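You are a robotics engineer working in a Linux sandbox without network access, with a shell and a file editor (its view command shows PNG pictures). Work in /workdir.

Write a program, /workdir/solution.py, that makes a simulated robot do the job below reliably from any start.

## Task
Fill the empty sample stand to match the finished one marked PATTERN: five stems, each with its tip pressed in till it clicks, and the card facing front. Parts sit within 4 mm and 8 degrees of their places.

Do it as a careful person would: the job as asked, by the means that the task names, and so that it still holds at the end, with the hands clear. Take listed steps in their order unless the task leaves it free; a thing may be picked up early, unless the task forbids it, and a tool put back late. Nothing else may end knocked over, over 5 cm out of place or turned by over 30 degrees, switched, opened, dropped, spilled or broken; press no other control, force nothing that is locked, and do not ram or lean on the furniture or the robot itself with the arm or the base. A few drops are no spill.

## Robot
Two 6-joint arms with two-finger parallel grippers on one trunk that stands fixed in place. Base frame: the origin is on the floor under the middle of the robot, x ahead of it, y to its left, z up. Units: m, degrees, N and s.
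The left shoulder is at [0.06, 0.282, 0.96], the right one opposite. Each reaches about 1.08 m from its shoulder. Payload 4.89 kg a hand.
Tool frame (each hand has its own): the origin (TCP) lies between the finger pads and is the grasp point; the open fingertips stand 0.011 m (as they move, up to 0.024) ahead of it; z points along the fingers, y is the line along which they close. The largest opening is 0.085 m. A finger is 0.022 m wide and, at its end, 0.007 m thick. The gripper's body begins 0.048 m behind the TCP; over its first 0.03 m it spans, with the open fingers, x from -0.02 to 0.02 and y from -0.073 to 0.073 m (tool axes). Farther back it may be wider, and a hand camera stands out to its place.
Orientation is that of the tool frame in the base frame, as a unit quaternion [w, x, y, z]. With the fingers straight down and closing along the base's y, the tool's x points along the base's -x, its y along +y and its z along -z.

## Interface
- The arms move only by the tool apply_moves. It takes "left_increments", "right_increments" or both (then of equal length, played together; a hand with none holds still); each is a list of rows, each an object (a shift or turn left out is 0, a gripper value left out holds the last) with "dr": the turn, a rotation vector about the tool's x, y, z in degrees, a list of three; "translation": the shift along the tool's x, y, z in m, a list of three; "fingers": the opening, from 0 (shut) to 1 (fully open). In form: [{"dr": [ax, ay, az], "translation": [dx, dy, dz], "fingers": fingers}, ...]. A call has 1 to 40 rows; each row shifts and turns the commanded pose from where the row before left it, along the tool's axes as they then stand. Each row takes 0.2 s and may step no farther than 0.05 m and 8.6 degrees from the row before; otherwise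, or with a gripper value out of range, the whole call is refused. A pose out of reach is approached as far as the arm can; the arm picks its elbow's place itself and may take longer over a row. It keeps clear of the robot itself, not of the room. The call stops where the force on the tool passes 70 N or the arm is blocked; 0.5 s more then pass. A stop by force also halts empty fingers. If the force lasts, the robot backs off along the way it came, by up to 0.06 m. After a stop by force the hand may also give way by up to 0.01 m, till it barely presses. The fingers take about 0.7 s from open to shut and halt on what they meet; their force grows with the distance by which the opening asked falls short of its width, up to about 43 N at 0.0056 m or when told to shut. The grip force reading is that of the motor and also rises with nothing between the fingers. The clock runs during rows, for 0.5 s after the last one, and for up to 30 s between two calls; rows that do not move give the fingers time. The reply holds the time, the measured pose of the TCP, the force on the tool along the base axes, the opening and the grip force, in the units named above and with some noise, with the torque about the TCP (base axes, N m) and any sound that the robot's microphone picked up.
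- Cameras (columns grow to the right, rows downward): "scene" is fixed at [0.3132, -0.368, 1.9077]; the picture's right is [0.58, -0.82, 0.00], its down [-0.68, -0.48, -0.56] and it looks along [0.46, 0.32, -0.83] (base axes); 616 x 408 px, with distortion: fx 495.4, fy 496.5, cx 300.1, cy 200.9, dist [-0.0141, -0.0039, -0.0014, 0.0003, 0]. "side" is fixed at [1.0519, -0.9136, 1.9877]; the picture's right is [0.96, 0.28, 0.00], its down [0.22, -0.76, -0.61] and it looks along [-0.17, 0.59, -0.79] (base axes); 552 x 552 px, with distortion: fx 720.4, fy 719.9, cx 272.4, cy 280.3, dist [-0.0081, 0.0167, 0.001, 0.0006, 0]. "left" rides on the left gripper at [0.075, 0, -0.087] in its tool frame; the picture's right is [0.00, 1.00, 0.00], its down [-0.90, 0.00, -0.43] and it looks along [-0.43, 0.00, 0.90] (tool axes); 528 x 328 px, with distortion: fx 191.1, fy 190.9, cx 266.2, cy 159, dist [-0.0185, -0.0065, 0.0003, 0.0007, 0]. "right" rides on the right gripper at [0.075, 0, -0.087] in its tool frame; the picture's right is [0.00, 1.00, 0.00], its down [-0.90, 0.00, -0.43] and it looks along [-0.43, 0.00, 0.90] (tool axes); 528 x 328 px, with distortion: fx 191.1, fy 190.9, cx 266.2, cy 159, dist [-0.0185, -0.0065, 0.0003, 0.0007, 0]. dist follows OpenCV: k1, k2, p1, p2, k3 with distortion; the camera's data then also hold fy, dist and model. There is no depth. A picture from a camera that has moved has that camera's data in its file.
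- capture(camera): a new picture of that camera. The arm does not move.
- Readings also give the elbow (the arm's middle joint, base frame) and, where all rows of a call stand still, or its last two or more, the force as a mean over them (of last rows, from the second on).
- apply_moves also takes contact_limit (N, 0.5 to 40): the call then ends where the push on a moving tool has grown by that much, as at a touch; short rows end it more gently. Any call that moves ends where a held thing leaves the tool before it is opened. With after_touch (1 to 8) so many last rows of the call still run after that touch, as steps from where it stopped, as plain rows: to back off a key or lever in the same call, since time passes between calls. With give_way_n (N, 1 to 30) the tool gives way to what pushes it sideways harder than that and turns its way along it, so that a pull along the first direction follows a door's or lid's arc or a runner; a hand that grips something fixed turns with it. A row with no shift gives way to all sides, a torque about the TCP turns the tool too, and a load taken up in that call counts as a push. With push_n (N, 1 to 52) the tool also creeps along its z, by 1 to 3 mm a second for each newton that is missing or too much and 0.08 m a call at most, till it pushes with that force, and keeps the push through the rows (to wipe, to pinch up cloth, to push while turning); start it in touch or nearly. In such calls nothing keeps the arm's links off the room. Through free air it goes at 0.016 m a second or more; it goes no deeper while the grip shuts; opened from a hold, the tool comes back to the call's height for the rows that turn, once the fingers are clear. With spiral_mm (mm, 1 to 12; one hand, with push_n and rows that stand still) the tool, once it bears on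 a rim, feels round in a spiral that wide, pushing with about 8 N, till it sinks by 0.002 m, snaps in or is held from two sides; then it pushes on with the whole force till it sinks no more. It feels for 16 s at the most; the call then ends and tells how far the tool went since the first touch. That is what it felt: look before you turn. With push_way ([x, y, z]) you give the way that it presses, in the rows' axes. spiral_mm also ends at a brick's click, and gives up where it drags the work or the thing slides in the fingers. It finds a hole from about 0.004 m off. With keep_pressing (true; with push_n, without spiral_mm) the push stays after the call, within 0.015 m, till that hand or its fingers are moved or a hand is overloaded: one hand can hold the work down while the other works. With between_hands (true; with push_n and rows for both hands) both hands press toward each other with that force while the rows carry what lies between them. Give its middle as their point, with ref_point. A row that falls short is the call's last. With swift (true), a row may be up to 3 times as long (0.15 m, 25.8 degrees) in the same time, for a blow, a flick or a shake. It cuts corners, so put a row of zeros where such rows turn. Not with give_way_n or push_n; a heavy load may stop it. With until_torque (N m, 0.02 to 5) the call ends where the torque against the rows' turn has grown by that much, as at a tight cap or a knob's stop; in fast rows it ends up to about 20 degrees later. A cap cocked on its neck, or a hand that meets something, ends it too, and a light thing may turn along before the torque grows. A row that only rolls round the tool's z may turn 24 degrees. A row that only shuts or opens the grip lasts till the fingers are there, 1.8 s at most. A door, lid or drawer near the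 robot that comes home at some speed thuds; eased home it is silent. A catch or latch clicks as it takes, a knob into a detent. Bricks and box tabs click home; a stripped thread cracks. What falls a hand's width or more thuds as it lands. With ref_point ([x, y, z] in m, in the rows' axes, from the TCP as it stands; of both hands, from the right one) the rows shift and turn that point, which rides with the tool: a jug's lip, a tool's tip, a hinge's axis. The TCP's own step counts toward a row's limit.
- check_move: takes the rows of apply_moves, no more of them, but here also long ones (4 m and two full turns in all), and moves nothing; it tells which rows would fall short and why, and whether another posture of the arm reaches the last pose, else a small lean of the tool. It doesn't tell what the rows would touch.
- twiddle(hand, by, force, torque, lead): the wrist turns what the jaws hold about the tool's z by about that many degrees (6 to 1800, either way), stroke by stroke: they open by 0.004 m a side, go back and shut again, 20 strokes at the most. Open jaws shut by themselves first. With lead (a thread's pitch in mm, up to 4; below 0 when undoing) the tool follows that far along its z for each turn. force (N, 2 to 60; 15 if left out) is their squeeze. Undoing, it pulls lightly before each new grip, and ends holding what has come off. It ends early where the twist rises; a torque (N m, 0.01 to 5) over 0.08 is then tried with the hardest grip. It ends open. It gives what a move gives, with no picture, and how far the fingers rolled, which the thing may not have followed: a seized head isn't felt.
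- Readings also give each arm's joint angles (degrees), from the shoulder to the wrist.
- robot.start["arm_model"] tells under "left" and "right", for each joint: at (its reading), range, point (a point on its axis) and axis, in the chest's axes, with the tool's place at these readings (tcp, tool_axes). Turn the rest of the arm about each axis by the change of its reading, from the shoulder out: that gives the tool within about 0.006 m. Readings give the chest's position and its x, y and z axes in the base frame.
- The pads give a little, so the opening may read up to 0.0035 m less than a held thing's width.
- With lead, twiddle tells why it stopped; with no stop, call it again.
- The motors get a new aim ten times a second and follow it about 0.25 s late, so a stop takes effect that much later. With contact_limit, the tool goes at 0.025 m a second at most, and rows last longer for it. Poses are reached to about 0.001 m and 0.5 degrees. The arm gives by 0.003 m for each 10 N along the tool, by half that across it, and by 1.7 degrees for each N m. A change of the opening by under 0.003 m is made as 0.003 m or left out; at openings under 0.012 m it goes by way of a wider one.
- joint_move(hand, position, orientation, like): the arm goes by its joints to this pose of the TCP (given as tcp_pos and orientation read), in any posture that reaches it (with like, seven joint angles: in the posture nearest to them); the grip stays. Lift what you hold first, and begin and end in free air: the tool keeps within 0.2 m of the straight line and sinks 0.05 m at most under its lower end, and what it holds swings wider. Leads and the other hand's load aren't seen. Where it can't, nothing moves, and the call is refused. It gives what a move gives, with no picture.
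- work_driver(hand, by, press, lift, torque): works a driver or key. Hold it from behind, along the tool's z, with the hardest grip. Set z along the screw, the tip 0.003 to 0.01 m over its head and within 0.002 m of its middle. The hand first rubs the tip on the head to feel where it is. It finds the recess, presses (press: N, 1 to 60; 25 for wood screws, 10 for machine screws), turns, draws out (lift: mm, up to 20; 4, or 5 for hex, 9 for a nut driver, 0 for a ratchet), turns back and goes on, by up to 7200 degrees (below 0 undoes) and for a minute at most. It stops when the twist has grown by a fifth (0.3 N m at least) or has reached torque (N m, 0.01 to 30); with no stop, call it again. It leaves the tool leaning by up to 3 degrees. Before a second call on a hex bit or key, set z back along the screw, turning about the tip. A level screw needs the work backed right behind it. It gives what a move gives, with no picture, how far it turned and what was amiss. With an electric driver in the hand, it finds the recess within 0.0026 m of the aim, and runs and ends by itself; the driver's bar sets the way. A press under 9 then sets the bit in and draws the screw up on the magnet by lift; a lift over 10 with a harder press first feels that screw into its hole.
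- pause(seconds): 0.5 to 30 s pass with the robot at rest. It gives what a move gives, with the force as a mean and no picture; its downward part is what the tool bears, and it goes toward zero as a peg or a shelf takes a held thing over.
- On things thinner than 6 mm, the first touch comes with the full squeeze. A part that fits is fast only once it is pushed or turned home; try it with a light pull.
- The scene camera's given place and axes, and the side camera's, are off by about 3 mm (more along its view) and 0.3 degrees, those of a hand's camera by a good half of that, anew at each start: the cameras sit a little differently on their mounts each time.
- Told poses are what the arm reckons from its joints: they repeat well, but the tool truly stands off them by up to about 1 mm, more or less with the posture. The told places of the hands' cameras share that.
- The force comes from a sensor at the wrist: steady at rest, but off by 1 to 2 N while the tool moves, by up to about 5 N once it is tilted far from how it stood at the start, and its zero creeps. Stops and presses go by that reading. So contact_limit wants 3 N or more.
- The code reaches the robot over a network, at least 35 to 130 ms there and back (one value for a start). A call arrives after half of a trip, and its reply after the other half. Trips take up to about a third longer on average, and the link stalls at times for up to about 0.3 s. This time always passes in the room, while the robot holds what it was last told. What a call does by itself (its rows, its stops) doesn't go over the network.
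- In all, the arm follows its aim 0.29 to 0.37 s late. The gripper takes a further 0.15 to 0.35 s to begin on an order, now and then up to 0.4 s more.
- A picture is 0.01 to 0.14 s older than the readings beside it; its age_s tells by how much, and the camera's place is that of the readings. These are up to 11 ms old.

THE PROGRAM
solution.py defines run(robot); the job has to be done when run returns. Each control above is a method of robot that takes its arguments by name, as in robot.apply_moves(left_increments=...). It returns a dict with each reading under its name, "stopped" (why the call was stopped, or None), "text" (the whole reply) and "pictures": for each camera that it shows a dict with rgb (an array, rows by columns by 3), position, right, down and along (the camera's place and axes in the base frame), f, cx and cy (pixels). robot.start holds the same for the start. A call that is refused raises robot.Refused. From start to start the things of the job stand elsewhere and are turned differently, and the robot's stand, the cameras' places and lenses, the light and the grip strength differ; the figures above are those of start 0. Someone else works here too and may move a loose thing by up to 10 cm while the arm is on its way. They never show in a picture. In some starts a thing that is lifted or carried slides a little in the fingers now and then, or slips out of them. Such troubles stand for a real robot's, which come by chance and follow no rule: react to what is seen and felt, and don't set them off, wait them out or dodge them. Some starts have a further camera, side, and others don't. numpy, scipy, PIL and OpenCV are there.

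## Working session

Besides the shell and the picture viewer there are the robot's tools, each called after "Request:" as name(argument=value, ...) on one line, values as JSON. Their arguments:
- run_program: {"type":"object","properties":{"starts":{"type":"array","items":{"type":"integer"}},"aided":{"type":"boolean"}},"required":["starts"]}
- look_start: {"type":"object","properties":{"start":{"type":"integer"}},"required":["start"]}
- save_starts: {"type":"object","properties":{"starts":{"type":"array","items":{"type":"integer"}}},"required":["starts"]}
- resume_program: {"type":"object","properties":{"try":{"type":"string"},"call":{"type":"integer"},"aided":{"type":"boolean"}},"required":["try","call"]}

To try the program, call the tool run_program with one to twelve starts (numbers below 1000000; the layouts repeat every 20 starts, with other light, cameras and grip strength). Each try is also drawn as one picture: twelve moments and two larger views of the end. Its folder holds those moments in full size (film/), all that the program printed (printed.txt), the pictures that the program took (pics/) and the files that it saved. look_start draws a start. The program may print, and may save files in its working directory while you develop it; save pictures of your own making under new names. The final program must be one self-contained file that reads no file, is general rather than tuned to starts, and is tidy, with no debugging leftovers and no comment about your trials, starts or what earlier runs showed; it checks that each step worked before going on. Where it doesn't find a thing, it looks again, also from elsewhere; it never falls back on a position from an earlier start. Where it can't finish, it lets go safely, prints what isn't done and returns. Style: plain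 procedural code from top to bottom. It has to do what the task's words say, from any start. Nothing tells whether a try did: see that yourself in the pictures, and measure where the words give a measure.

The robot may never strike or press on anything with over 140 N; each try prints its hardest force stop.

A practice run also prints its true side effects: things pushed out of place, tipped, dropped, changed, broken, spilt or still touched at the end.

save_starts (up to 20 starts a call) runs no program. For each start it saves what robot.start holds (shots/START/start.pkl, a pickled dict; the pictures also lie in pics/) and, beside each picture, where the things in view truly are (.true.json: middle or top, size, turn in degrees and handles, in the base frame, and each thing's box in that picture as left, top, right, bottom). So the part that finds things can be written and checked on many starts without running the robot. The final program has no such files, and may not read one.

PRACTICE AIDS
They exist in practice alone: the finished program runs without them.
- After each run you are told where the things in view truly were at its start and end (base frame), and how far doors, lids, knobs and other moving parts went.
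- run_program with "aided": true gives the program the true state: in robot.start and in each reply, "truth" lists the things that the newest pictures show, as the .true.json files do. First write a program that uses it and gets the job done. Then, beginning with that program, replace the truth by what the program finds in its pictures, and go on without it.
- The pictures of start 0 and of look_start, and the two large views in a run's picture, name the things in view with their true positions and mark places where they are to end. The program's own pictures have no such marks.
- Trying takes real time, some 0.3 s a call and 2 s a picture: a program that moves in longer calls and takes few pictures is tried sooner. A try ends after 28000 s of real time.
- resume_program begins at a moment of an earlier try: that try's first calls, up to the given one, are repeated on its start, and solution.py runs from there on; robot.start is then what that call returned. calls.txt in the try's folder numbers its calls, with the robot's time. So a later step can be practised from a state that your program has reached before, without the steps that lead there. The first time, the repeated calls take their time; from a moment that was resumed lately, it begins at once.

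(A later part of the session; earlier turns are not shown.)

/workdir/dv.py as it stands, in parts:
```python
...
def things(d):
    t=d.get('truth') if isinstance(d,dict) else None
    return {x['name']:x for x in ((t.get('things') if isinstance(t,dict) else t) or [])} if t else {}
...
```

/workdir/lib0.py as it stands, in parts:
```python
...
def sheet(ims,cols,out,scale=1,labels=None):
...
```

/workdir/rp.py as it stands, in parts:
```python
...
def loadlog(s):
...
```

```bash
cd /workdir && sed -n 1,330p src/p5.py
```

```text
# ---------------------------------------------------------------- looking round

SEEN = 0.24
SURE, FAIR = 1.05, 0.75


def holds(cell, hand):
    return cell.held is not None and cell.held.hand == hand


def look_from(cell, hand, pose, fingers=FULL_OPENING):
    park(cell, OTHER[hand])
    if holds(cell, hand):
        pose, fingers = shifted(pose, 0.07 * UP), None
    travel(cell, hand, within_reach(hand, pose), fingers)
    return take(cell, hand)


def overview(cell, x):
    """Pictures of the whole bench from high up; they serve to calibrate the hands' cameras, too."""
    pics = []
    for hand, ys in (("left", (0.08, 0.3)), ("right", (-0.16, -0.4))):
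        pics += [look_from(cell, hand, (np.array([x, y, 0.98]), tool(0, 15))) for y in ys]
        calibrate(cell, hand, pics[-2:])
    return pics


def find_spot(cell, pics, name, others, near=(0.74, 0), reach=0.55):
    """Find a stand or board by its colours.  If it doesn't show, look again from elsewhere."""
    spot, score = best_spot(pics, LOOKS[name], others, near, reach)
    if score < 0.15:
        spot, score = best_spot(pics + overview(cell, 0.68), LOOKS[name], others, (0.74, 0), 0.55)
    note("first" if reach > 0.2 else "found", name, spot, score)
    if score < 0.15:
        raise Setback(f"the {name} is nowhere to be seen")
    return spot


def first_look(cell):
    """Find the stands and boards roughly, and choose where to survey them from."""
    pics, spots = overview(cell, 0.58), {}
    for name in LOOKS:
        spots[name] = find_spot(cell, pics, name, list(spots.values()))
    back = max(spots["tip board"][0] + 0.04, spots["pattern"][0] + 0.005) + 0.07
    cell.spots, cell.area = spots, (back - 0.28, back, spots["tip board"][1] - 0.25, spots["pattern"][1] + 0.2)
    for hand, ys in (("left", (spots["pattern"][1] + 0.02, spots["stand"][1] + 0.06)),
                     ("right", spots["tip board"][1] + np.array([0.09, -0.11]))):
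        rows = [(back - 0.22, 0.91, 25), (back - 0.1, 0.92, 10 if back > 0.9 else 0)]
        for y, way in zip(ys, (1, -1)):
            cell.stations += [(hand, (np.array([x, y, z]), tool(0, tilt))) for x, z, tilt in rows[::way]]


def update_spots(cell, pics):
    stocked = not cell.sockets or any(name in STEMS and found.nest in range(5) for name, found in cell.parts.items())
    for name, spot in list(cell.spots.items()):
        if {"tip board": cell.card_in == name, "stem board": stocked}.get(name, True):
            spot = find_spot(cell, pics, name, [other for key, other in cell.spots.items() if key != name], spot, 0.13)
        nearest = sorted(pics, key=lambda pic: np.linalg.norm(pic.eye[:2] - spot[:2] + [0.08, 0]))[:3]
        cell.spots[name], support = fit_spot(cell, nearest, name, spot)
        note("spot", name, cell.spots[name], 0, support)


def read_pattern(cell, pics):
    """Note which stem and tip stand in which socket; of each kind, four must show clearly."""
    sockets = holes(cell, "pattern", SOCKETS)
    for again in (False, True):
        pics = pics + (look_round(cell, sockets[2] + TIP_SEAT) if again else [])
        kinds = assign(pics, STEMS, sockets), assign(pics, TIPS, sockets + TIP_SEAT)
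        note("pattern", [(name[:3], *found) for kind in kinds for name, found in kind.items()])
        if all(sum(score > SEEN for _, score in kind.values()) >= 4 for kind in kinds):
            cell.sockets = {name: index for kind in kinds for name, (index, _) in kind.items()}
            return
    raise Setback("the pattern can't be made out")


def look_at(cell, target, options, hands=None):
    """A picture of a point from close by, or None if no free hand can get a view of it."""
    options = list(options)
    for hand in hands or hands_for(target):
        pose = None if holds(cell, hand) else viewpoint(cell, hand, target, options)
        if pose:
            return look_from(cell, hand, pose, WATCH_OPENING)
    return None


def look_round(cell, point):
    """Pictures of a point from above and from both sides."""
    above = [(0, 10), (0, -12), (90, 15), (-90, 15), (0, 0), (0, 30), (45, 30), (-45, 30)]
    aside = [[(side * azimuth, slope) for slope in (38, 28) for azimuth in (60, 90, 30, 120, 150, 0)] for side in (1, -1)]
    pics = []
    for lines in (above, *aside):
        lines = [line for line in lines if all(tool(*line)[:, 2] @ unit(point - pic.eye) < 0.92 for pic in pics)]
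        pic = look_at(cell, point, close_views(lines), [pics[0].hand, OTHER[pics[0].hand]] if pics else None)
        pics += [pic] if pic else []
    return pics


def done(cell, name):
    if name == "card":
        return cell.card_in == "stand"
    return at_goal(cell, name) and (name in STEMS or name in cell.pressed)


def lost(cell):
    """The parts whose places are not known.  A tip that is pressed in goes with its stem."""
    return [name for name in RODS if name not in cell.parts and not (cell.held and cell.held.name == name)
            and not (name in cell.pressed and not done(cell, stem_for(cell, name)))]


def remember(cell, name, found):
    cell.parts[name] = found
    for tip in riders(cell, name):
        nest = found.nest if at_goal(cell, name) else None
        cell.parts[tip] = place(found.foot + TIP_SEAT[2] * found.axis, found.axis, nest=nest)


def forget(cell, name):
    for tip in riders(cell, name):
        cell.parts.pop(tip, None)
    return cell.parts.pop(name, None)


def doubt(cell, point):
    """How much it counts against a point that the fingers have shut on nothing there."""
    return 0.2 * sum(np.linalg.norm(point - miss) < 0.015 for miss in cell.misses)


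def inspect(cell, point):
    """Look closely at a point and note the lost parts that are surely there.  Returns the doubtful fits."""
    pics, fits = look_round(cell, point + 0.008 * UP), []
    while pics and lost(cell):
        views = [close_up(pic, point + 0.01 * UP) for pic in screened(pics, known_parts(cell))]
        fits = [(name, identify(cell, views, name, point)) for name in lost(cell)]
        for name, found in fits:
            found.score -= doubt(cell, middle_of(name, found)) + 0.2 * (len(pics) == 1)
        name, found = max(fits, key=lambda entry: entry[1].score)
        note("fits", len(pics), [(key[:3], fitted.score) for key, fitted in fits], name, middle_of(name, found), found.axis, found.nest)
        if found.score < SURE:
            return fits
        remember(cell, name, found)
    return []


def search(cell, pics, records):
    """Look closely at the likeliest places for the lost parts, then at the rear and the front of the bench."""
    front, back, right, left = cell.area
    checked, doubtful = [], []
    for rows in ((), (back - 0.025, front + 0.07)):
        if rows and lost(cell):
            points = grid(rows, np.arange(right + 0.08, left - 0.1, 0.16), [BENCH + 0.02])
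            pics = [look_at(cell, point, close_views([(0, 5), (0, -10), (0, 20)], [0.2]))
                    for point in points[np.argsort(points[:, 1])]]
            pics = [pic for pic in pics if pic]
            records = [scenery(cell, pic) for pic in pics]
        if not (pics and lost(cell)):
            break
        chances = len(lost(cell)) + 3
        ranked = [(score - doubt(cell, point), point) for score, point in suspects(cell, pics, records, lost(cell))]
        note("suspects", [np.r_[score, point[:2]] for score, point in ranked[:6]])
        for score, point in sorted(ranked, key=lambda entry: -entry[0]):
            if chances and lost(cell) and score > 0.3 and all(np.hypot(*(point - other)[:2]) > 0.02 for other in checked):
                chances -= 1
                checked.append(point)
                doubtful += inspect(cell, point)
    for name, found in sorted(doubtful, key=lambda entry: -entry[1].score):
        if name in lost(cell) and found.score > FAIR:
            remember(cell, name, found)


def survey(cell):
    """Look over the bench: where the stands, boards and parts are, and what is in place."""
    if not cell.spots:
        first_look(cell)
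    pics = [look_from(cell, *station) for station in cell.stations]
    update_spots(cell, pics)
    if not cell.sockets:
        measure_area(cell, pics)
        read_pattern(cell, pics)
        for names in (STEMS, TIPS):
            feet = nests(cell, next(iter(names)))[:5]
            cell.parts.update({name: place(feet[nest], nest=nest) for name, (nest, _) in assign(pics, names, feet).items()})
    shows = {name: card_shows(pics, card_pose(name, cell.spots[name])) for name in ("tip board", "stand")}
    note("card", list(shows.values()))
    cell.card_in = max(shows, key=shows.get) if max(shows.values()) > 0.08 and not cell.held else None
    standing = {name: in_nest(cell, pics, name, found.nest) for name, found in cell.parts.items() if found.nest is not None}
    note("standing", [(name[:3], found.score) for name, found in standing.items()])
    cell.parts = {name: found for name, found in {**cell.parts, **standing}.items() if found.score > SEEN}
    if not cell.held:
        cell.records = cell.records or [scenery(cell, pic) for pic in pics]
        search(cell, pics, cell.records)
        if not lost(cell):
            cell.records = screened(pics, known_parts(cell), 4)


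# ---------------------------------------------------------------- picking up

def sight_part(cell, pic, name):
    """Measure a part's place in a picture taken from close over it.  Returns how far it was off."""
    old, middle = cell.parts[name], middle_of(name, cell.parts[name])
    line = middle + np.outer(np.arange(0.012, 0.12, 0.002), unit(pic.eye - middle))
    if old.nest is None and distance(line, standing_things(cell, [name, *riders(cell, name)])).min() < 0.002:
        return 0.0
    forget(cell, name)
    view = close_up(pic, middle)
    if old.nest is None:
        found = settle([view], name, old)
        seen = found.score > FAIR - 0.1
    else:
        steps = grid(span(0.004, 0.001), span(0.006, 0.00025), [0])
        shifts = steps @ turn(UP, bearing(old.foot - pic.eye)).T
        scores = match([pic], name, old.foot + shifts, UP)
        edges = agreement([view], rod_bodies(name, old.foot, UP), shifts)
        best = np.argmax(scores / 3 + edges - abs(steps) @ [80, 10, 0])
        found = place(old.foot + shifts[best], UP, scores[best] + edges[best], old.nest)
        seen = found.score > 0.42
    note("sight", name, found.score, (found.foot - old.foot) * 1000)
    draw("sight", [pic], lambda pic: rod_bodies(name, found.foot, found.axis), found.foot)
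    if not seen:
        cell.misses.append(middle_of(name, old))
        raise Setback(f"the {name} is no longer where it was")
    remember(cell, name, found)
    return np.linalg.norm(found.foot - old.foot) + 0.02 * np.linalg.norm(found.axis - old.axis)


def sight_card(cell, pic):
    old = cell.spots[cell.card_in]
    spot, support = fit_spot(cell, [pic], cell.card_in, old, 0.005)
    note("sight card", support, spot - old)
    if support < 0.35:
        raise Setback("the card is no longer where it was")
    cell.spots[cell.card_in] = spot
    return np.linalg.norm(spot[:2] - old[:2])


def hover(cell, plan):
    """Bring the open hand over the place where it is to grip."""
    prisms, shape = obstacles(cell), hand_points(HOVER_OPENING)
    poses = [within_reach(plan.hand, shifted(plan.pose, high * UP)) for high in (0.04, 0.06, 0.08, 0.1, 0.12)]
    park(cell, OTHER[plan.hand])
    pose = next((pose for pose in poses if clearance(plan.hand, pose, shape, prisms) > 0.008), poses[-1])
    if not travel(cell, plan.hand, pose, max(HOVER_OPENING, plan.width)):
        raise Setback(f"the {plan.hand} hand fell short of its goal")


def approach(cell, name, planner):
    """Hover over a thing and look at it till its place is certain.  Returns the plan for gripping it."""
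    plan, certain = planner(cell, name), False
    cell.tries[name] += plan is not None
    for _ in range(4):
        if plan is None:
            return None
        hover(cell, plan)
        if certain:
            return plan
        pic = take(cell, plan.hand)
        certain = (sight_card(cell, pic) if name == "card" else sight_part(cell, pic, name)) < 0.004
        old, plan = plan, planner(cell, name)
        if (plan and plan.hand == old.hand and np.linalg.norm(plan.pose[0] - old.pose[0]) < 0.012
                and np.trace(plan.pose[1].T @ old.pose[1]) > 2.93):
            return plan
    raise Setback(f"the {name} could not be made out clearly")


def feel_down(cell, hand, drop):
    """Lower the hand gently.  Returns True if it touched something on the way."""
    return move(cell, hand, shifted(cell.aim[hand], -drop * UP), step=0.002, touch=3.5)


def rise(cell, hand, by):
    move(cell, hand, shifted(cell.aim[hand], by * UP), step=0.005, rest=3)


def grasp(cell, name, plan):
    """Go down round a thing and shut the fingers.  Returns the force reading of the free hand."""
    hand = plan.hand
    high = shifted(plan.pose, (cell.aim[hand][0][2] - plan.pose[0][2]) * UP)
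    move(cell, hand, within_reach(hand, high), fingers=plan.width, rest=3)
    free = load(cell, hand)
    down = [within_reach(hand, pose) for pose in poses_between(hand, high, shifted(plan.pose, 0.008 * UP), 0.01)]
    touched = move(cell, hand, *down, step=0.005, touch=6) or feel_down(cell, hand, 0.008 + 0.004 * plan.endwise)
    short = measured(cell, hand)[0][2] - plan.pose[0][2]
    note("pick", name, hand, touched, short * 1000)
    found = forget(cell, name)
    cell.pressed.discard(name)
    if touched:
        rise(cell, hand, 0.0012)
    width = set_fingers(cell, hand, 0) if short < 0.003 else 0
    note("width", width * 1000)
    if not EMPTY < width < plan.width - 0.005:
        cell.misses += [middle_of(name, found)] if found else []
        set_fingers(cell, hand, plan.width)
        raise Setback(f"the fingers did not get hold of the {name}")
    cell.held = SimpleNamespace(name=name, hand=hand, grip=plan.grip, planned=plan.grip)
    return free


def pick(cell, name, plan):
    free = grasp(cell, name, plan)
    if name == "card":
        cell.card_in = None
    for step, risen in ((0.009, 0.009), (0.007, 0.016), (0.009, 0.025)):
        rise(cell, plan.hand, step)
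        note("lift", load(cell, plan.hand) - free, opening(cell, plan.hand) * 1000)
        if name in TIPS and load(cell, plan.hand) < free - 2.1:
            rise(cell, plan.hand, 0.0005 - risen)
            release(cell)
            raise Setback(f"the {name} sticks in its board")


# ---------------------------------------------------------------- putting down

def release(cell):
    hand, cell.held = cell.held.hand, None
    set_fingers(cell, hand, max(opening(cell, hand) + 0.012, 0.022))


def set_down(cell, upright=False):
    """Put the held stem or tip on the bench, and see how it comes to rest."""
    hand, (pose, point) = cell.held.hand, plan_lay(cell, upright)
    park(cell, OTHER[hand])
    travel(cell, hand, shifted(pose, 0.05 * UP))
    feel_down(cell, hand, 0.058)
    rise(cell, hand, 0.0007 if upright else 0.001)
    release(cell)
    rise(cell, hand, 0.02)
    inspect(cell, point)
```

```bash
cd /workdir && sed -n 331,700p src/p5.py; cat src/dev.py; cat ed1.py; cat nt.sh; cat ev.py
```

```text
def nudged(pose, numbers):
    return pose[0] + numbers[:3], turn(numbers[3:6]) @ pose[1]


def sight_goal(cell, pics, turned):
    """Measure the held thing's goal in the two hands' pictures.

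    Returns it, and the shift that brings the watching camera into register with the holder's."""
    name = cell.held.name
    if name in TIPS:
        stem, steps = stem_for(cell, name), span(0.005, 0.001)
        seat, axes = goal_of(cell, name, turned)
        shifts = grid(steps, steps, [0])
        colours = np.mean([match([pic], stem, seat - TIP_SEAT + shifts, UP) for pic in pics], 0)
        best = np.argmax(colours + edge_scores(pics, rod_bodies(stem, seat - TIP_SEAT, UP), shifts))
        goal, score, spread = (seat + shifts[best], axes), colours[best], (0.5, 0.5, 0.01)
        bodies = rod_bodies(stem, goal[0] - TIP_SEAT, UP)
    else:
        cell.spots["stand"], score = fit_spot(cell, pics, "stand", cell.spots["stand"], 0.004)
        goal, spread = goal_of(cell, name, turned), (0.2, 0.2, 0.5)
        bodies = bodies_of(cell, "stand", cell.spots["stand"])
        if name in STEMS:
            bodies = [holes(cell, "stand", lathe((18.8, 9.9), at=SOCKETS[cell.sockets[stem], :2] * 1000))
                      for stem in STEMS if not done(cell, stem) and abs(cell.sockets[stem] - cell.sockets[name]) < 2]
    bodies = [local(goal, body) for body in bodies]

    def model(numbers, pic):
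        return [carry(nudged(goal, numbers), body) + numbers[6:] * (pic is pics[1]) for body in bodies]

    numbers, support = fit(pics, model, np.zeros(9), (0.002, 0.002, 0.001, *spread, 0.001, 0.001, 0.001),
                           (3, 2, 1.5, 1.5), 0.04)
    note("goal", name, score, support, numbers[:3] * 1000, numbers[3:6], numbers[6:] * 1000)
    draw("goal", pics, lambda pic: model(numbers, pic), goal[0])
    if score < 0.15:
        raise Setback(f"the place for the {name} is no longer where it was")
    return (goal[0] + numbers[:3], turn(UP, numbers[5]) @ goal[1]), numbers[6:]


def sight_held(cell, own, others):
    """Measure the held thing's pose in the hand.  Returns how far that moves its foot.

    own are the holding hand's pictures, others the changes that the watching hand sees."""
    name, planned, pads_centre = cell.held.name, cell.held.planned, np.array([0, 0, 0.019])
    shifts = grid(span(0.009, 0.001), [0], span(0.009, 0.001))
    trials = []
    for angle in span(20, 4):
        swung = turn([0, 1, 0], angle)
        trial = pads_centre + swung @ (planned[0] - pads_centre), swung @ planned[1]
        scores = -12 * np.linalg.norm(shifts, axis=1) - 0.012 * abs(angle)
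        for views, weight in ((own, 1), (others, 0.5)):
            for view in views:
                pose, moves = compose(view.holder, trial), shifts @ view.holder[1].T
                scores += weight * edge_scores([view], [carry(pose, body) for body in SHAPES[name]], moves) / len(views)
                if views is others and name in RODS:
                    scores += 0.6 * np.tanh(cover_scores(view, name, pose, moves) / (40 if name in TIPS else 200)) / len(views)
        trials.append((scores.max(), angle, shifted(trial, shifts[scores.argmax()])))
    score, angle, trial = max(trials)
    if score < (0.7 if name in STEMS else 0.35):
        note("held", name, score)
        raise Setback(f"the {name} no longer shows between the fingers as it was taken")

    def grip_for(numbers):
        return compose(trial, (numbers[:3], turn(numbers[3:])))

    def model(numbers, view):
        return [carry(compose(view.holder, grip_for(numbers)), body) for body in SHAPES[name]]

    spread = (0.001, 0.001, 0.001, 2, 2, 1 if name == "card" else 0.01)
    numbers, support = fit(own + others, model, np.zeros(6), spread, (2.5, 2, 1.5, 1.5))
    old, cell.held.grip = cell.held.grip, grip_for(numbers)
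    note("held", name, score, angle, support, local(planned, cell.held.grip[0]) * 1000,
         Rotation.from_matrix(planned[1].T @ cell.held.grip[1]).as_rotvec(degrees=True))
    draw("held", [own[-1], others[-1]], lambda view: model(numbers, view), carry(own[-1].holder, cell.held.grip[0]))
    return np.linalg.norm(cell.held.grip[0] - old[0])


def over_goal(cell, goal, gap):
    """The hand's pose that holds the thing so far above the mouth of its goal."""
    return compose(shifted(goal, (depth_of(cell.held.name) + gap) * UP), inverse(cell.held.grip))


def hold_over(cell, goal, gap):
    name, hand, pose = cell.held.name, cell.held.hand, over_goal(cell, goal, gap)
    if clearance(hand, pose, hand_points(0.01), obstacles(cell, partners(cell, name))) < 0:
        raise Setback(f"the {name} has turned too far in the fingers")
    move(cell, hand, shifted(pose, 0.004 * UP), pose, step=0.015, rest=2)


def line_up(cell, turned):
    """Measure the goal while the hand is raised, then the held thing as it comes down.  Returns the goal."""
    name, hand = cell.held.name, cell.held.hand
    first, empty = take(cell, hand), take(cell, OTHER[hand])
    goal, register = sight_goal(cell, [first, empty], turned)
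    first.holder, own, others = first.pose, [first], []
    stem = rod_bodies(stem_for(cell, name), goal[0] - TIP_SEAT, UP) if name in TIPS else []
    for gap in (0.016, 0.008, 0.012, 0.008):
        hold_over(cell, goal, gap)
        near, far = take(cell, hand), take(cell, OTHER[hand])
        near.holder = far.holder = near.pose
        far.eye = far.eye - register
        side = np.sign(local(near.pose, far.eye)[1])
        finger = [body for body in finger_bodies(near.pose, opening(cell, hand))
                  if side * local(near.pose, body)[:, 1].mean() > -0.002]
        own += screened([near], stem)
        others += screened([far if name == "card" else changes(far, empty)], stem + finger)
        if sight_held(cell, own, others) < 0.0006 and len(others) > 1:
            break
    return goal


def above_goal(cell, goal):
    """How far the held thing still is above its goal."""
    return compose(measured(cell, cell.held.hand), cell.held.grip)[0][2] - goal[0][2]


def feel_round(cell, hand):
    """Let the held thing feel round for its hole under a light push."""
    cell.reading = cell.robot.apply_moves(**{hand + "_increments": [{}, {}]}, push_n=5, spiral_mm=4,
                                          push_way=(-UP @ cell.aim[hand][1]).tolist())
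    cell.aim[hand] = measured(cell, hand)
    move(cell, hand)


def lower_in(cell, goal):
    """Lower the held stem or card.  Tells whether it went "in", stood on the "rim" or met "air"."""
    hand = cell.held.hand
    touched = feel_down(cell, hand, above_goal(cell, goal) + 0.006)
    note("lower", touched, above_goal(cell, goal) * 1000)
    if touched and cell.held.name in STEMS and above_goal(cell, goal) > 0.0055:
        before = measured(cell, hand)[0]
        feel_round(cell, hand)
        note("spiral", cell.reading["stopped"], above_goal(cell, goal) * 1000, (measured(cell, hand)[0] - before) * 1000)
    return "air" if not touched else "in" if above_goal(cell, goal) < 0.0055 else "rim"


def press_in(cell, goal):
    """Press the held tip down in small steps.  Tells whether it went "in", stood on the "rim" or met "air".

    A shank that has found the bore sinks as the push grows; one that stands on the rim does not.
    Only a tip that has clicked counts as pressed."""
    hand, met, cell.clicked = cell.held.hand, None, False
    free = load(cell, hand)
    feel_down(cell, hand, max(above_goal(cell, goal) - 0.005, 0))
    for _ in range(24):
        move(cell, hand, shifted(cell.aim[hand], -0.0012 * UP), rest=2)
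        push, left = load(cell, hand) - free, above_goal(cell, goal)
        note("press", push, left * 1000, cell.clicked)
        if cell.clicked:
            rise(cell, hand, max(0.0006 * push - 0.001, 0.001))
            cell.pressed.add(cell.held.name)
            return "in"
        if met is None and push > 2:
            met = left
        if left < -0.002 if met is None else push > (8 if met - left < 0.0012 else 24) or met - left > 0.009:
            break
    if met is None or met < 0.001:
        return "air"
    return "in" if met - left > 0.0025 else "rim"


def feel_for(cell, goal):
    """Try the likeliest places round the goal in turn.  Returns True once the held thing is in."""
    name, hand = cell.held.name, cell.held.hand
    offsets = grid(span(0.0072, 0.0004), span(0.004, 0.0004), [0])
    apart = np.linalg.norm(offsets[:, None] - offsets, axis=-1)
    belief = (1 + ((offsets / [0.002, 0.0012, 1]) ** 2).sum(1)) ** -2.0
    for _ in range(6):
        best = np.argmax((apart < 0.001) @ belief)
        hold_over(cell, shifted(goal, goal[1] @ offsets[best]), 0.004)
        note("peck", offsets[best, :2] * 1000)
        outcome = press_in(cell, goal) if name in TIPS else lower_in(cell, goal)
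        if outcome == "in":
            return True
        belief[apart[best] < (0.0037 if outcome == "air" else 0.001)] *= 0.03
        rise(cell, hand, depth_of(name) + 0.007 - min(above_goal(cell, goal), depth_of(name)))
    return False


def leave_in(cell, goal):
    """Let go of the held thing at its goal."""
    name = cell.held.name
    release(cell)
    if name == "card":
        cell.card_in = "stand"
    elif name in STEMS or name in cell.pressed:
        remember(cell, name, place(goal[0], nest=5 + cell.sockets[name]))
    else:
        raise Setback(f"the {name} has not clicked")


def put(cell):
    name, hand = cell.held.name, cell.held.hand
    plan = plan_put(cell, name, hand, cell.held.grip)
    if plan is None:
        raise Setback(f"the {name} can't be brought to its place as it is held")
    turned, view = plan
    park(cell, OTHER[hand])
    over_bare_bench = -0.07 * heading(cell.spots["stand"][2]) * (name != "card")
    if not travel(cell, hand, over_goal(cell, goal_of(cell, name, turned), RAISED), aside=over_bare_bench):
        raise Setback(f"the {hand} hand fell short of its goal")
    travel(cell, OTHER[hand], view, WATCH_OPENING)
    for _ in range(2):
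        goal = line_up(cell, turned)
        if feel_for(cell, goal):
            leave_in(cell, goal)
            park(cell, OTHER[hand])
            return
        hold_over(cell, goal, RAISED)
    raise Setback(f"the {name} would not go in")


# ---------------------------------------------------------------- the job

def strayed(cell, name):
    """Whether a part lies on the stand."""
    return (name in cell.parts and name not in cell.pressed and lies(cell.parts[name])
            and distance(middle_of(name, cell.parts[name])[None] * [1, 1, 0],
                         [prism(cell.spots["stand"], *STAND_BOXES[0])])[0] < 0.005)


def unfinished(cell):
    """What is still to do, in order: what lies on the stand, stems, tips, card."""
    order = sorted(RODS, key=lambda name: (not strayed(cell, name), name in TIPS, cell.sockets.get(name, 0)))
    return [name for name in [*order, "card"] if not done(cell, name)]


def ready(cell, name):
    if name == "card":
        return cell.card_in == "tip board"
    return name in cell.parts and (name in STEMS or done(cell, stem_for(cell, name)))


def make_room(cell, name):
    """Stand the stems that hem in a part on the bench."""
    for stem in in_the_way(cell, name):
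        plan = approach(cell, stem, plan_pick)
        if plan:
            cell.tries[name] += 0.5
            pick(cell, stem, plan)
            set_down(cell, upright=True)
            inspect(cell, middle_of(name, forget(cell, name)) - 0.005 * UP)
        if name not in cell.parts:
            raise Setback(f"the {name} is no longer where it was")


def fit_in(cell, name):
    """Bring a thing to its place, or else to a handier place on the bench."""
    plan = approach(cell, name, plan_pick) if ready(cell, name) else None
    if plan and name in TIPS and at_goal(cell, name):
        grasp(cell, name, plan)
        press_in(cell, goal_of(cell, name))
        leave_in(cell, goal_of(cell, name))
    elif plan:
        pick(cell, name, plan)
        put(cell)
    elif name in RODS and (strayed(cell, name) or ready(cell, name) and lies(cell.parts[name])):
        if strayed(cell, name):
            make_room(cell, name)
        plan = approach(cell, name, plan_rescue)
        if plan:
            pick(cell, name, plan)
            set_down(cell)


def work(cell, stuck):
    """Take on the first thing that can be done; the card waits for the rest unless the job is stuck.

    Returns False if there was nothing."""
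    left, before = unfinished(cell), dict(cell.tries)
    for name in sorted(left, key=lambda name: (name == "card", cell.tries[name] > 3)):
        if cell.tries[name] < 9 and (name != "card" or stuck or len(left) == 1):
            fit_in(cell, name)
        if cell.tries != before:
            return True
    return False


def withdraw(cell):
    for hand in sorted(SIDE, key=lambda hand: -cell.aim[hand][0][2]):
        park(cell, hand)


def run(robot):
    cell = SimpleNamespace(robot=robot, reading=robot.start, aim={}, mounts={}, lens_shift={}, white={}, held=None,
                           clicked=False, area=(0.70, 0.77, -0.45, 0.45), spots={}, parts={}, sockets={},
                           stations=[], records=[], misses=[], pressed=set(), card_in="tip board",
                           tries=dict.fromkeys([*RODS, "card"], 0))
    for hand in SIDE:
        pose, raw = measured(cell, hand), robot.start["pictures"][hand]
        cell.aim[hand], cell.lens_shift[hand], cell.white[hand] = pose, np.zeros(3), np.float32([200] * 3)
        cell.mounts[hand] = local(pose, raw["position"]), np.array([raw["right"], raw["down"], raw["along"]]) @ pose[1]
    idle = 0
    for _ in range(40):
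        try:
            if cell.held and cell.held.name in RODS:
                set_down(cell)
            withdraw(cell)
            survey(cell)
            if cell.held:
                put(cell)
            elif not unfinished(cell) or idle == 3:
                break
            idle += 1
            while work(cell, stuck=idle > 1):
                idle = 0
        except (Setback, robot.Refused) as trouble:
            idle = 0
            print("Setback:", trouble)
            note("SETBACK", trouble)
    withdraw(cell)
    print("Not done: " + ", ".join(unfinished(cell)) if unfinished(cell) else "The stand matches the pattern.")


# ================= development wrapper
import sys,pickle,time,traceback
NOTES=[]; SKETCH=[]
def _f(x):
    if isinstance(x,(float,np.floating)): return '%.3f'%x if abs(x)<1 else '%.1f'%x
    if isinstance(x,(list,tuple,np.ndarray)): return '['+' '.join(_f(v) for v in x)+']'
    return str(x)
def note(*a): NOTES.append('%d '%(len(REC.log)-1)+' '.join(_f(x) for x in a))
_note=note
def note(*a):
    _note(*a)
    if a[0]=='SETBACK' and sum('SETBACK' in n for n in NOTES)>=SETBACKS: raise Enough
def draw(tag,pics,model,at): pass
LIMIT=1100; SETBACKS=12; DROP=0; CARDDROP=1
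def slim(d):
    if not isinstance(d,dict): return d
    return {**d,'text':d.get('text','')[-300:],'pictures':{c:{k:v for k,v in p.items() if k!='rgb'} for c,p in (d.get('pictures') or {}).items()}}
class Enough(BaseException): pass
class Rec:
    Refused=None
    def __init__(s,r):
        s.r=r; s.Refused=r.Refused; s.log=[]; s.truth={}; s.held=None; s.dropped=[]; s.rng=np.random.default_rng(int(r.start["pictures"]["left"]["rgb"].sum())); s.start=s.strip(r.start); s.log.append(('start',{},r.start))
    def strip(s,d):
        t=d.get('truth')
        if t:
            for x in (t.get('things') if isinstance(t,dict) else t): s.truth[x['name']]=x
        return {k:v for k,v in d.items() if k!='truth'}
    def call(s,n,k):
        if type(s.r).__name__=='Fake' or n!='apply_moves' or not(DROP or CARDDROP): return getattr(s.r,n)(**k)
        held=sys._getframe(2).f_locals['cell'].held; key=[a for a in k if a.endswith('increments')][0]
        if held is not s.held:
            s.held=held; s.wait=-1
            if held and s.rng.random()<(CARDDROP if held.name=='card' else DROP)*0.5**s.dropped.count(held.name): s.wait=s.rng.choice([1,3,4,4,4,4,4,5,6,7])
        if held and key.startswith(held.hand) and len(k)==1 and not any('fingers' in r for r in k[key]):
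            s.wait-=1
            if s.wait==-1:
                s.dropped.append(held.name); note('INJECT',held.name); m=s.rng.integers(1,len(k[key])+1)
                d=s.r.apply_moves(**{key:k[key][:m]+[{'fingers':0.3}]+[{}]*(2 if m<36 else 0)} if m<40 else {key:[{'fingers':0.3}]})
                d=s.r.apply_moves(**{key:[{'fingers':0},{}]}); return {**d,'stopped':'injected'}
        return s.r.apply_moves(**k)
    def __getattr__(s,n):
        def f(**k):
            if len(s.log)>LIMIT: raise Enough
            try: d=s.call(n,k)
            except s.Refused as e:
                s.log.append((n,k,str(e))); raise
            s.log.append((n,k,d))
            if d.get('heard') and d['heard']!='snap': note('HEARD',d['heard'])
            return s.strip(d)
        return f
_run=run
def run(robot):
    global REC
    REC=Rec(robot); t=time.time(); c=time.process_time()
    try: _run(REC)
    except Enough: pass
    except Exception: note(traceback.format_exc()); raise
    finally:
        note('END real',time.time()-t,'cpu',time.process_time()-c,'sim',[d['time_s'] for n,k,d in REC.log if isinstance(d,dict) and 'time_s' in d][-1])
        if type(robot).__name__!='Fake': pickle.dump([(n,k,slim(d)) for n,k,d in REC.log],open('log.pkl','wb')); open('notes.txt','w').write('\n'.join(NOTES)+'\n')
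import re
def sub(f,a,b,new):
    s=open(f).read(); i=s.index(a); j=s.index(b,i) if b else len(s); open(f,'w').write(s[:i]+new+s[j:])
def rep(f,a,b):
    s=open(f).read(); assert s.count(a)==1,(f,a,s.count(a)); open(f,'w').write(s.replace(a,b))
# nt.sh start [from] [to]: notes with press lines folded
d=$(dirname $(ls runs/*_start$1/notes.txt | tail -1))
awk -v a=${2:-0} -v b=${3:-9999} '$1>=a && $1<=b { if ($2=="press") {printf "%s/%s%s ", $3,$4,($5=="True"?"!":""); p=1} else { if(p) print ""; p=0; print substr($0,1,190)} }' $d/notes.txt
# events of a run: jumps of things that the hands did not hold, setbacks
from rp import *
NAMES={v:k for k,v in TN.items()}
for d in sorted(glob.glob(f'runs/{sys.argv[1]}_start*')):
    if len(sys.argv)>2 and d.split('start')[1] not in sys.argv[2:]: continue
    L=pickle.load(open(d+'/log.pkl','rb')); N=open(d+'/notes.txt').read().split('\n'); T={}; out=[]; tcp={}
    for i,(n,k,r) in enumerate(L):
        if not isinstance(r,dict): continue
        prev=dict(tcp)
        for h in('left','right'):
            if h+'_tcp_pos' in r: tcp[h]=(np.array(r[h+'_tcp_pos']),r[h+'_opening'])
        for a,t in things(r).items():
            if not(a in NAMES or a in('mascara brush','silicone tip','steel ball tip','lip brush','tip board','stem board')): continue
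            c=np.array(t['centre']); held=any(np.linalg.norm(c-p)<0.065 and 0.001<o<0.013 for p,o in tcp.values())
            if a in T and not held and np.linalg.norm(c-T[a][0])>0.006 and not(T[a][1] and t['tilt']<8 and c[2]>0.775):
                out.append((i,'%s %s %s->%s tilt %d'%('fell' if T[a][1] else 'JUMP',NAMES.get(a,a),T[a][0],c,t['tilt'])))
            T[a]=(c,held)
    out+=[(int(l.split()[0]),l.split(None,1)[1][:80]) for l in N if 'SETBACK' in l or 'END' in l]
    print(d[-3:]); [print('  ',*o) for o in sorted(out)]
```

```bash
cd /workdir && python3 ev.py 033 192 188 190 195; grep -n "SETBACK" runs/033_start192/notes.txt | head -20; cat rp.py; cat ds.py; cat tt.py
```

```text
188
   165 JUMP mascara brush [ 0.743 -0.296  0.754]->[ 0.734 -0.243  0.754] tilt 94
   166 JUMP mascara brush [ 0.734 -0.243  0.754]->[ 0.73  -0.223  0.754] tilt 94
   166 SETBACK the mascara brush is no longer where it was
   167 JUMP mascara brush [ 0.73  -0.223  0.754]->[ 0.728 -0.212  0.754] tilt 94
   408 SETBACK the card has turned too far in the fingers
   410 SETBACK the card slipped out of the fingers
   410 fell card [0.876 0.01  0.87 ]->[ 0.675 -0.243  0.757] tilt 85
   447 END real 497.6 cpu 51.6 sim 899.4
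190
   58 SETBACK the pink stem slipped out of the fingers
   58 fell pink stem [0.617 0.146 0.809]->[0.649 0.023 0.768] tilt 67
   92 SETBACK the pink stem slipped out of the fingers
   92 fell pink stem [0.649 0.023 0.793]->[0.692 0.015 0.782] tilt 66
   175 SETBACK the blue stem slipped out of the fingers
   175 fell blue stem [0.619 0.1   0.809]->[ 0.627 -0.039  0.759] tilt 90
   454 fell lip brush [ 0.602 -0.181  0.788]->[ 0.604 -0.19   0.754] tilt 87
   502 SETBACK the card slipped out of the fingers
   534 SETBACK the card slipped out of the fingers
   554 END real 633.3 cpu 71.5 sim 1176.7
192
   286 SETBACK the right hand fell short of its goal
   386 SETBACK the right hand fell short of its goal
   452 SETBACK the fingers did not get hold of the steel ball tip
   642 SETBACK the right hand's move was cut short: injected
   722 SETBACK the card would not go in
   797 SETBACK the card would not go in
   875 SETBACK the card would not go in
   948 SETBACK the fingers did not get hold of the blue stem
   1100 END real 1227.1 cpu 198.4 sim 2350.2
195
   326 SETBACK the mascara brush would not go in
   545 SETBACK the card slipped out of the fingers
   565 END real 585.9 cpu 47.9 sim 1021.6
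101:286 SETBACK the right hand fell short of its goal
120:386 SETBACK the right hand fell short of its goal
154:452 SETBACK the fingers did not get hold of the steel ball tip
249:642 SETBACK the right hand's move was cut short: injected
290:722 SETBACK the card would not go in
329:797 SETBACK the card would not go in
369:875 SETBACK the card would not go in
405:948 SETBACK the fingers did not get hold of the blue stem
"""replay a logged run offline"""
from dv import *
import os,sys
np.set_printoptions(precision=3,suppress=True,linewidth=200)
def folder(s):
    return s if isinstance(s,str) and '_' in s and os.path.isdir(s) else os.path.dirname(sorted(glob.glob(f'runs/*_start{s}/notes.txt'))[-1])
def loadlog(s):
    d=folder(s); L=pickle.load(open(d+'/log.pkl','rb'))
    fs=[f for f in sorted(glob.glob(d+'/pics/*.png'),key=lambda f:int(os.path.basename(f).split('_')[0])) if not os.path.basename(f).startswith('000_')]
    i=0
    for n,k,r in L:
        if not isinstance(r,dict): continue
        for c,p in r['pictures'].items():
            if n=='start': f=d+f'/pics/000_{c}.png'
            else: f=fs[i]; i+=1; assert c in f,(f,c)
            p['rgb']=cv2.imread(f)[...,::-1].copy(); p['file']=f
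    return L
class Stop(BaseException): pass
class Fake:
    replay=1
    class Refused(Exception): pass
    def __init__(s,L,upto=1e9): s.L=L; s.i=0; s.start=L[0][2]; s.upto=upto
    def __getattr__(s,n):
        def f(**k):
            s.i+=1
            if s.i>=min(len(s.L),s.upto) or s.L[s.i][0]!=n or set(s.L[s.i][1])!=set(k): print('replay stops at',s.i); raise Stop
            if isinstance(s.L[s.i][2],str): raise s.Refused(s.L[s.i][2])
            return s.L[s.i][2]
        return f
def replay(s,upto=1e9,code=None,patch=None):
    G={}; exec(compile(code or open(folder(s)+'/solution.py').read(),'sol','exec'),G); G['LIMIT']=1e9; S=G['SKETCH']
    def dr(tag,pics,model,at):
        for p in pics:
            im=draw(G,p,model(p),scale=4); big=cv2.resize(p.mask,None,fx=4,fy=4,interpolation=cv2.INTER_NEAREST)
            im[...,2]=np.where(big>0.5,im[...,2],np.maximum(im[...,2],70))
            S.append((len(G['REC'].log)-1,tag,crop(G,p,im,at+0.008*G['UP'],40,4)))
    G['draw']=dr
    if patch: patch(G)
    try: G['run'](Fake(loadlog(s),upto))
    except Stop: pass
    return G
def show(G,sel=lambda i,t:True,cols=4,n=16):
    S=[x for x in G['SKETCH'] if sel(x[0],x[1])][:n]
    sheet([x[2][::-1,::-1] for x in S],cols,'v/a.png',1,['%d %s'%x[:2] for x in S])
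from rp import *
import copy
def prog(code=None):
    G={}; exec(compile(code or src('p1','p2','p3','p4','p5')+'\ndef note(*a): pass\ndef draw(*a): pass\n','sol','exec'),G); return G
def unpack(q):
    raw=dict(q['raw']); raw['rgb']=cv2.imread(raw['file'])[...,::-1].copy(); h,w=raw['rgb'].shape[:2]
    from types import SimpleNamespace
    return SimpleNamespace(**q['d'],raw=raw,image=np.float32(raw['rgb']/q['w']),mask=np.unpackbits(q['mask'])[:h*w].reshape(h,w).astype(np.float32))
def cases(kind,runs=('030',)):
    return [c for r in runs for f in sorted(glob.glob(f'runs/{r}*/set.pkl')) for c in pickle.load(open(f,'rb')) if c['kind']==kind]
def mk(c):
    from types import SimpleNamespace
    cell=SimpleNamespace(**copy.deepcopy(c['cell'])); cell.records=[unpack(q) for q in c.get('records',[])]; return cell
def tr(c,n): return c['T'][TN.get(n,n)]
# truth of one thing along calls: tt.py start from to name hand
from rp import *
from scipy.spatial.transform import Rotation as R
s,a,b,name,h=sys.argv[1:6]; L=pickle.load(open(folder(s)+'/log.pkl','rb'))
for i in range(int(a),int(b)+1):
    n,k,r=L[i]
    if not isinstance(r,dict): continue
    t=[v for kk,v in things(r).items() if kk.startswith(name) or kk.startswith('large '+name)]
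    w,x,y,z=r[h+'_orientation']; M=R.from_quat([x,y,z,w]).as_matrix(); p=np.array(r[h+'_tcp_pos'])
    print(i,n[:5],''.join(kk[0] for kk in k),len(next(iter(k.values()))),p,'z',M[:,2].round(2),'o %.1f'%(r[h+'_opening']*1000),np.array(r[h+'_ft_force']),r.get('heard') or '',*[(np.array(v['centre']),v['tilt'],((np.array(v['centre'])-p)@M*1000).round(0)) for v in t[:1]],str(r.get('stopped') or '')[:40])
```

```bash
cd /workdir && sh nt.sh 192 0 300 | cut -c1-170 | grep -v "^[0-9]* \(lift\|width\|held\|peck\)" | head -70; python3 tt.py 192 278 287 blue right
```

```text
11 first pattern [0.820 0.172 0.000] 2.0
11 first stand [0.760 -0.096 -6.0] 0.762
11 first tip board [0.816 -0.548 9.0] 0.523
11 first stem board [0.656 0.216 -24.0] 0.916
29 found pattern [0.820 0.176 0.000] 2.0
29 spot pattern [0.822 0.175 -0.507] 0 0.615
29 found stand [0.768 -0.104 -6.0] 0.666
29 spot stand [0.767 -0.098 -7.5] 0 0.662
29 found tip board [0.772 -0.420 -3.0] 0.543
29 spot tip board [0.780 -0.418 0.025] 0 0.139
29 found stem board [0.660 0.216 -24.0] 0.855
29 spot stem board [0.656 0.214 -23.0] 0 0.824
29 pattern [[pin 0 0.495] [whi 1 0.519] [blu 2 0.491] [gol 3 0.489] [gre 4 0.511] [lip 4 0.518] [mas 0 0.493] [sil 1 0.705] [flo 2 0.681] [ste 3 0.403]]
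29 card [0.066 0.005]
29 standing [[pin 0.503] [whi 0.697] [blu 0.013] [gol 0.515] [gre 0.562] [lip 0.023] [mas 0.003] [sil 0.078] [flo 0.271] [ste 0.144]]
29 suspects [[1.7 0.705 0.074] [1.5 0.894 0.079] [1.5 0.710 -0.371] [1.4 0.894 0.098] [1.4 0.894 -0.043] [1.4 0.912 0.379]]
36 fits 3 [[blu 0.208] [lip 0.609] [mas 1.3] [sil 0.532] [ste 0.771]] mascara brush [0.704 0.073 0.754] [-0.968 -0.240 -0.070] None
36 fits 3 [[blu 0.186] [lip 0.314] [sil 0.171] [ste 0.528]] steel ball tip [0.706 0.071 0.754] [0.916 0.333 0.225] None
42 fits 3 [[blu 0.337] [lip 0.476] [sil 0.505] [ste 0.717]] steel ball tip [0.881 0.109 0.759] [0.012 -0.847 0.531] None
49 fits 3 [[blu 0.426] [lip 0.521] [sil 0.503] [ste 0.835]] steel ball tip [0.727 -0.355 0.774] [0.009 0.694 0.720] None
55 fits 3 [[blu 0.474] [lip 0.272] [sil 0.308] [ste 0.642]] steel ball tip [0.880 -0.069 0.754] [-0.130 -0.966 0.225] None
62 fits 3 [[blu 0.815] [lip 0.378] [sil 0.519] [ste 0.658]] blue stem [0.927 0.412 0.759] [0.187 0.982 -0.035] None
69 fits 3 [[blu 0.286] [lip 0.552] [sil 0.392] [ste 0.966]] steel ball tip [0.903 -0.103 0.754] [0.171 0.959 0.225] None
76 fits 3 [[blu 0.261] [lip 0.504] [sil 0.506] [ste 0.815]] steel ball tip [0.901 0.076 0.754] [-0.183 0.957 0.225] None
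83 fits 3 [[blu 0.303] [lip 1.4] [sil 0.692] [ste 0.710]] lip brush [0.671 -0.102 0.754] [0.870 -0.489 0.052] None
83 fits 3 [[blu 0.181] [sil 0.237] [ste 0.483]] steel ball tip [0.673 -0.117 0.754] [-0.963 -0.146 0.225] None
112 suspects [[1.4 0.893 0.152] [1.4 0.893 0.131] [1.3 0.894 0.010] [1.3 0.893 0.073] [1.3 0.897 0.179] [1.3 0.891 -0.032]]
118 fits 3 [[blu 0.400] [sil 0.391] [ste 0.804]] steel ball tip [0.907 0.163 0.763] [0.000 0.000 1.0] None
124 fits 3 [[blu 0.518] [sil 0.469] [ste 0.835]] steel ball tip [0.908 0.132 0.754] [0.190 0.956 0.225] None
132 fits 3 [[blu 0.274] [sil 0.444] [ste 0.746]] steel ball tip [0.882 0.023 0.754] [-0.047 -0.973 0.225] None
138 fits 3 [[blu 0.624] [sil 0.250] [ste 0.856]] steel ball tip [0.878 0.160 0.754] [0.219 -0.949 0.225] None
145 fits 3 [[blu 0.453] [sil 0.464] [ste 1.1]] steel ball tip [0.903 -0.101 0.754] [0.146 -0.963 0.225] None
145 fits 3 [[blu 0.453] [sil 0.464]] silicone tip [0.879 -0.067 0.756] [0.100 0.965 -0.242] None
152 fits 3 [[blu 0.765] [sil 0.574]] blue stem [0.882 0.372 0.759] [-0.085 -0.996 -0.035] None
154 sight pink stem 1.2 [0.003 1.000 0.000]
157 pick pink stem left False 0.035
165 goal pink stem 0.513 0.522 [0.231 0.639 -1.0] [-0.025 0.003 -0.013] [0.918 -0.741 0.263]
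176 lower True 9.4
178 spiral None -0.122 [-0.300 0.000 -9.6]
182 sight white stem 1.3 [1.000 0.028 0.000]
185 pick white stem left False 0.335
193 goal white stem 0.326 0.537 [0.394 0.387 -1.3] [-0.047 0.001 0.131] [1.6 -0.135 0.419]
201 lower True 0.997
205 sight gold stem 1.2 [0.005 1.000 0.000]
208 pick gold stem left False 0.535
216 goal gold stem 0.472 0.588 [0.690 1.0 -1.3] [0.015 0.031 -0.496] [1.3 -0.249 0.410]
224 lower True 10.4
226 spiral None 0.967 [0.100 0.100 -9.4]
230 sight green stem 1.3 [0.002 0.500 0.000]
233 pick green stem left False -0.065
241 goal green stem 0.388 0.548 [0.568 -0.490 -0.915] [-0.014 -0.007 0.001] [1.1 -0.419 0.177]
249 lower True 0.835
253 sight mascara brush 1.7 [0.844 1.0 -0.000]
256 pick mascara brush left False 0.171
264 goal mascara brush 0.438 0.589 [-0.737 -1.2 0.879] [0.203 0.183 0.000] [-0.183 -0.226 0.337]
1.4/4.7 2.4/3.5 3.0/3.2 3.6/3.0 5.9/2.2 6.3/1.1 7.4/0.784 9.5/-0.090 7.4/-2.7! 
286 SETBACK the right hand fell short of its goal
278 apply l 3 [ 0.754 -0.092  0.904] z [ 0.84  0.35 -0.42] o 19.8 [ 1.1  1.4 -2.8]  (array([0.622, 0.13 , 0.784]), 0, array([126., 254.,  19.])) 
279 apply l 3 [ 0.754 -0.092  0.904] z [ 0.84  0.35 -0.42] o 19.8 [ 1.   1.1 -2.8]  (array([0.622, 0.13 , 0.784]), 0, array([126., 254.,  19.])) 
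280 apply l 3 [ 0.754 -0.092  0.904] z [ 0.84  0.35 -0.42] o 19.8 [ 1.   1.2 -3.1]  (array([0.622, 0.13 , 0.784]), 0, array([126., 254.,  19.])) 
281 apply l 3 [ 0.754 -0.092  0.904] z [ 0.84  0.35 -0.42] o 19.8 [ 1.   1.6 -2.8] snap (array([0.622, 0.13 , 0.784]), 0, array([126., 255.,  19.])) 
282 apply l 4 [ 0.754 -0.092  0.904] z [ 0.83  0.35 -0.43] o 19.8 [ 0.9  1.6 -2.7]  (array([0.622, 0.13 , 0.784]), 0, array([126., 254.,  19.])) 
283 apply l 1 [ 0.754 -0.092  0.904] z [ 0.83  0.35 -0.43] o 19.8 [ 1.2  1.6 -2.8]  (array([0.622, 0.13 , 0.784]), 0, array([126., 255.,  19.])) 
284 apply r 22 [ 0.449 -0.499  1.   ] z [-0.    0.01 -1.  ] o 19.8 [ 0.1  0.6 -0.1]  (array([0.622, 0.13 , 0.784]), 0, array([-170.,  629.,  219.])) 
285 apply l 25 [ 0.449 -0.499  1.   ] z [-0.    0.01 -1.  ] o 19.8 [0.4 0.5 0.1]  (array([0.622, 0.13 , 0.784]), 0, array([-170.,  629.,  219.])) 
286 apply r 26 [ 0.898 -0.108  0.828] z [ 0.01 -0.02 -1.  ] o 59.7 [ -0.7 -12.3  25.9]  (array([0.622, 0.13 , 0.784]), 0, array([239., 276.,  38.])) 
287 apply r 26 [ 0.447 -0.493  0.986] z [-0.01  0.   -1.  ] o 50.9 [0.5 1.  0.3]  (array([0.622, 0.13 , 0.784]), 0, array([-175.,  623.,  202.])) 
```

```bash
cd /workdir && ls runs/033_start192/ && cat dv.py | head -40
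```

```text
calls.txt
film
film.png
log.pkl
notes.txt
pics
printed.txt
solution.py
import pickle,numpy as np,cv2,glob
from lib0 import sheet
import lib0
def sv(s):
    d=pickle.load(open(glob.glob(f'runs/*_start{s}/survey.pkl')[-1],'rb')); return d
def tru(s):
    st,th=lib0.load(s%20); 
    for f in glob.glob(f'runs/*_start{100+s%20}/survey.pkl'):
        d=pickle.load(open(f,'rb'))
        for t in [d['start']['truth']]+[p[4] for p in d['pics']]:
            for x in (t.get('things') if isinstance(t,dict) else t) or []: th.setdefault(x['name'],x)
    return th
def src(*n): return ''.join(open(f'/workdir/src/{i}.py').read() for i in n)
def mkcell(G,d,cal=True):
    from types import SimpleNamespace
    cell=SimpleNamespace(area=(0.70,0.77,-0.45,0.45),spots={},card_in='tip board',reading=d['start'],mounts={},lens_shift={h:np.zeros(3) for h in G['SIDE']},white={h:np.float32([200]*3) for h in G['SIDE']})
    for h in G['SIDE']:
        pose=G['measured'](cell,h); raw=d['startpics'][h]
        cell.mounts[h]=G['local'](pose,raw['position']),np.array([raw['right'],raw['down'],raw['along']])@pose[1]
    pics=[]
    for k,(tag,h,raw,r,t) in enumerate(d['pics']):
        if k==4:
            for hh in G['SIDE']: G['calibrate'](cell,hh,[p for p in pics if p.hand==hh])
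            for n in G['LOOKS']: cell.spots[n],sc=G['best_spot'](pics,G['LOOKS'][n],cell.spots.values(),(0.74,0),0.55)
            back=max(cell.spots['tip board'][0]+0.04,cell.spots['pattern'][0]+0.005)
            cell.area=(back-0.21,back+0.07,cell.spots['tip board'][1]-0.25,cell.spots['pattern'][1]+0.2)
        cell.reading=r; p=G['picture'](cell,h,raw); p.tag=tag; pics.append(p)
    return cell,pics

def logs(s,run='*'):
    return pickle.load(open(sorted(glob.glob(f'runs/{run}_start{s}/log.pkl'))[-1],'rb'))
def things(d):
    t=d.get('truth') if isinstance(d,dict) else None
    return {x['name']:x for x in ((t.get('things') if isinstance(t,dict) else t) or [])} if t else {}
def survey_data(G,s):
    """cell, near pics, survey pics, truth"""
    if s<110:
        cell,p=mkcell(G,sv(s)); return cell,p[:4],p[4:],tru(s)
    L=logs(s,'015'); st=L[0][2]; r=st; T={}; P=[]
    for n,k,d in L:
```

```bash
cd /workdir && cat > t52.py <<'E'
from rp import *
s=sys.argv[1]; L=loadlog(s); T={}
for i,(n,k,r) in enumerate(L[:30]):
    for a,t in things(r).items():
        if a not in T or np.linalg.norm(np.array(t['centre'])-T[a])>0.003:
            T[a]=np.array(t['centre'])
            if 'board' in a or 'stand' in a or 'card' in a: print(i,a,T[a],t.get('turn'),t.get('yaw'))
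ims=[(i,p['rgb']) for i,(n,k,r) in enumerate(L[:30]) if n=='capture' for c,p in r['pictures'].items()]
sheet([x[1][::-1,::-1] for x in ims],3,'v/a.png',1,[str(x[0]) for x in ims])
E
python3 t52.py 192
```

```text
0 empty sample stand [ 0.768 -0.098  0.765] None -97.0
0 header card [ 0.801 -0.341  0.808] None -83.0
0 tip board [ 0.761 -0.346  0.765] None -83.0
0 stem board [0.659 0.214 0.756] None -113.0
0 pattern stand [0.809 0.176 0.803] None -91.0
```

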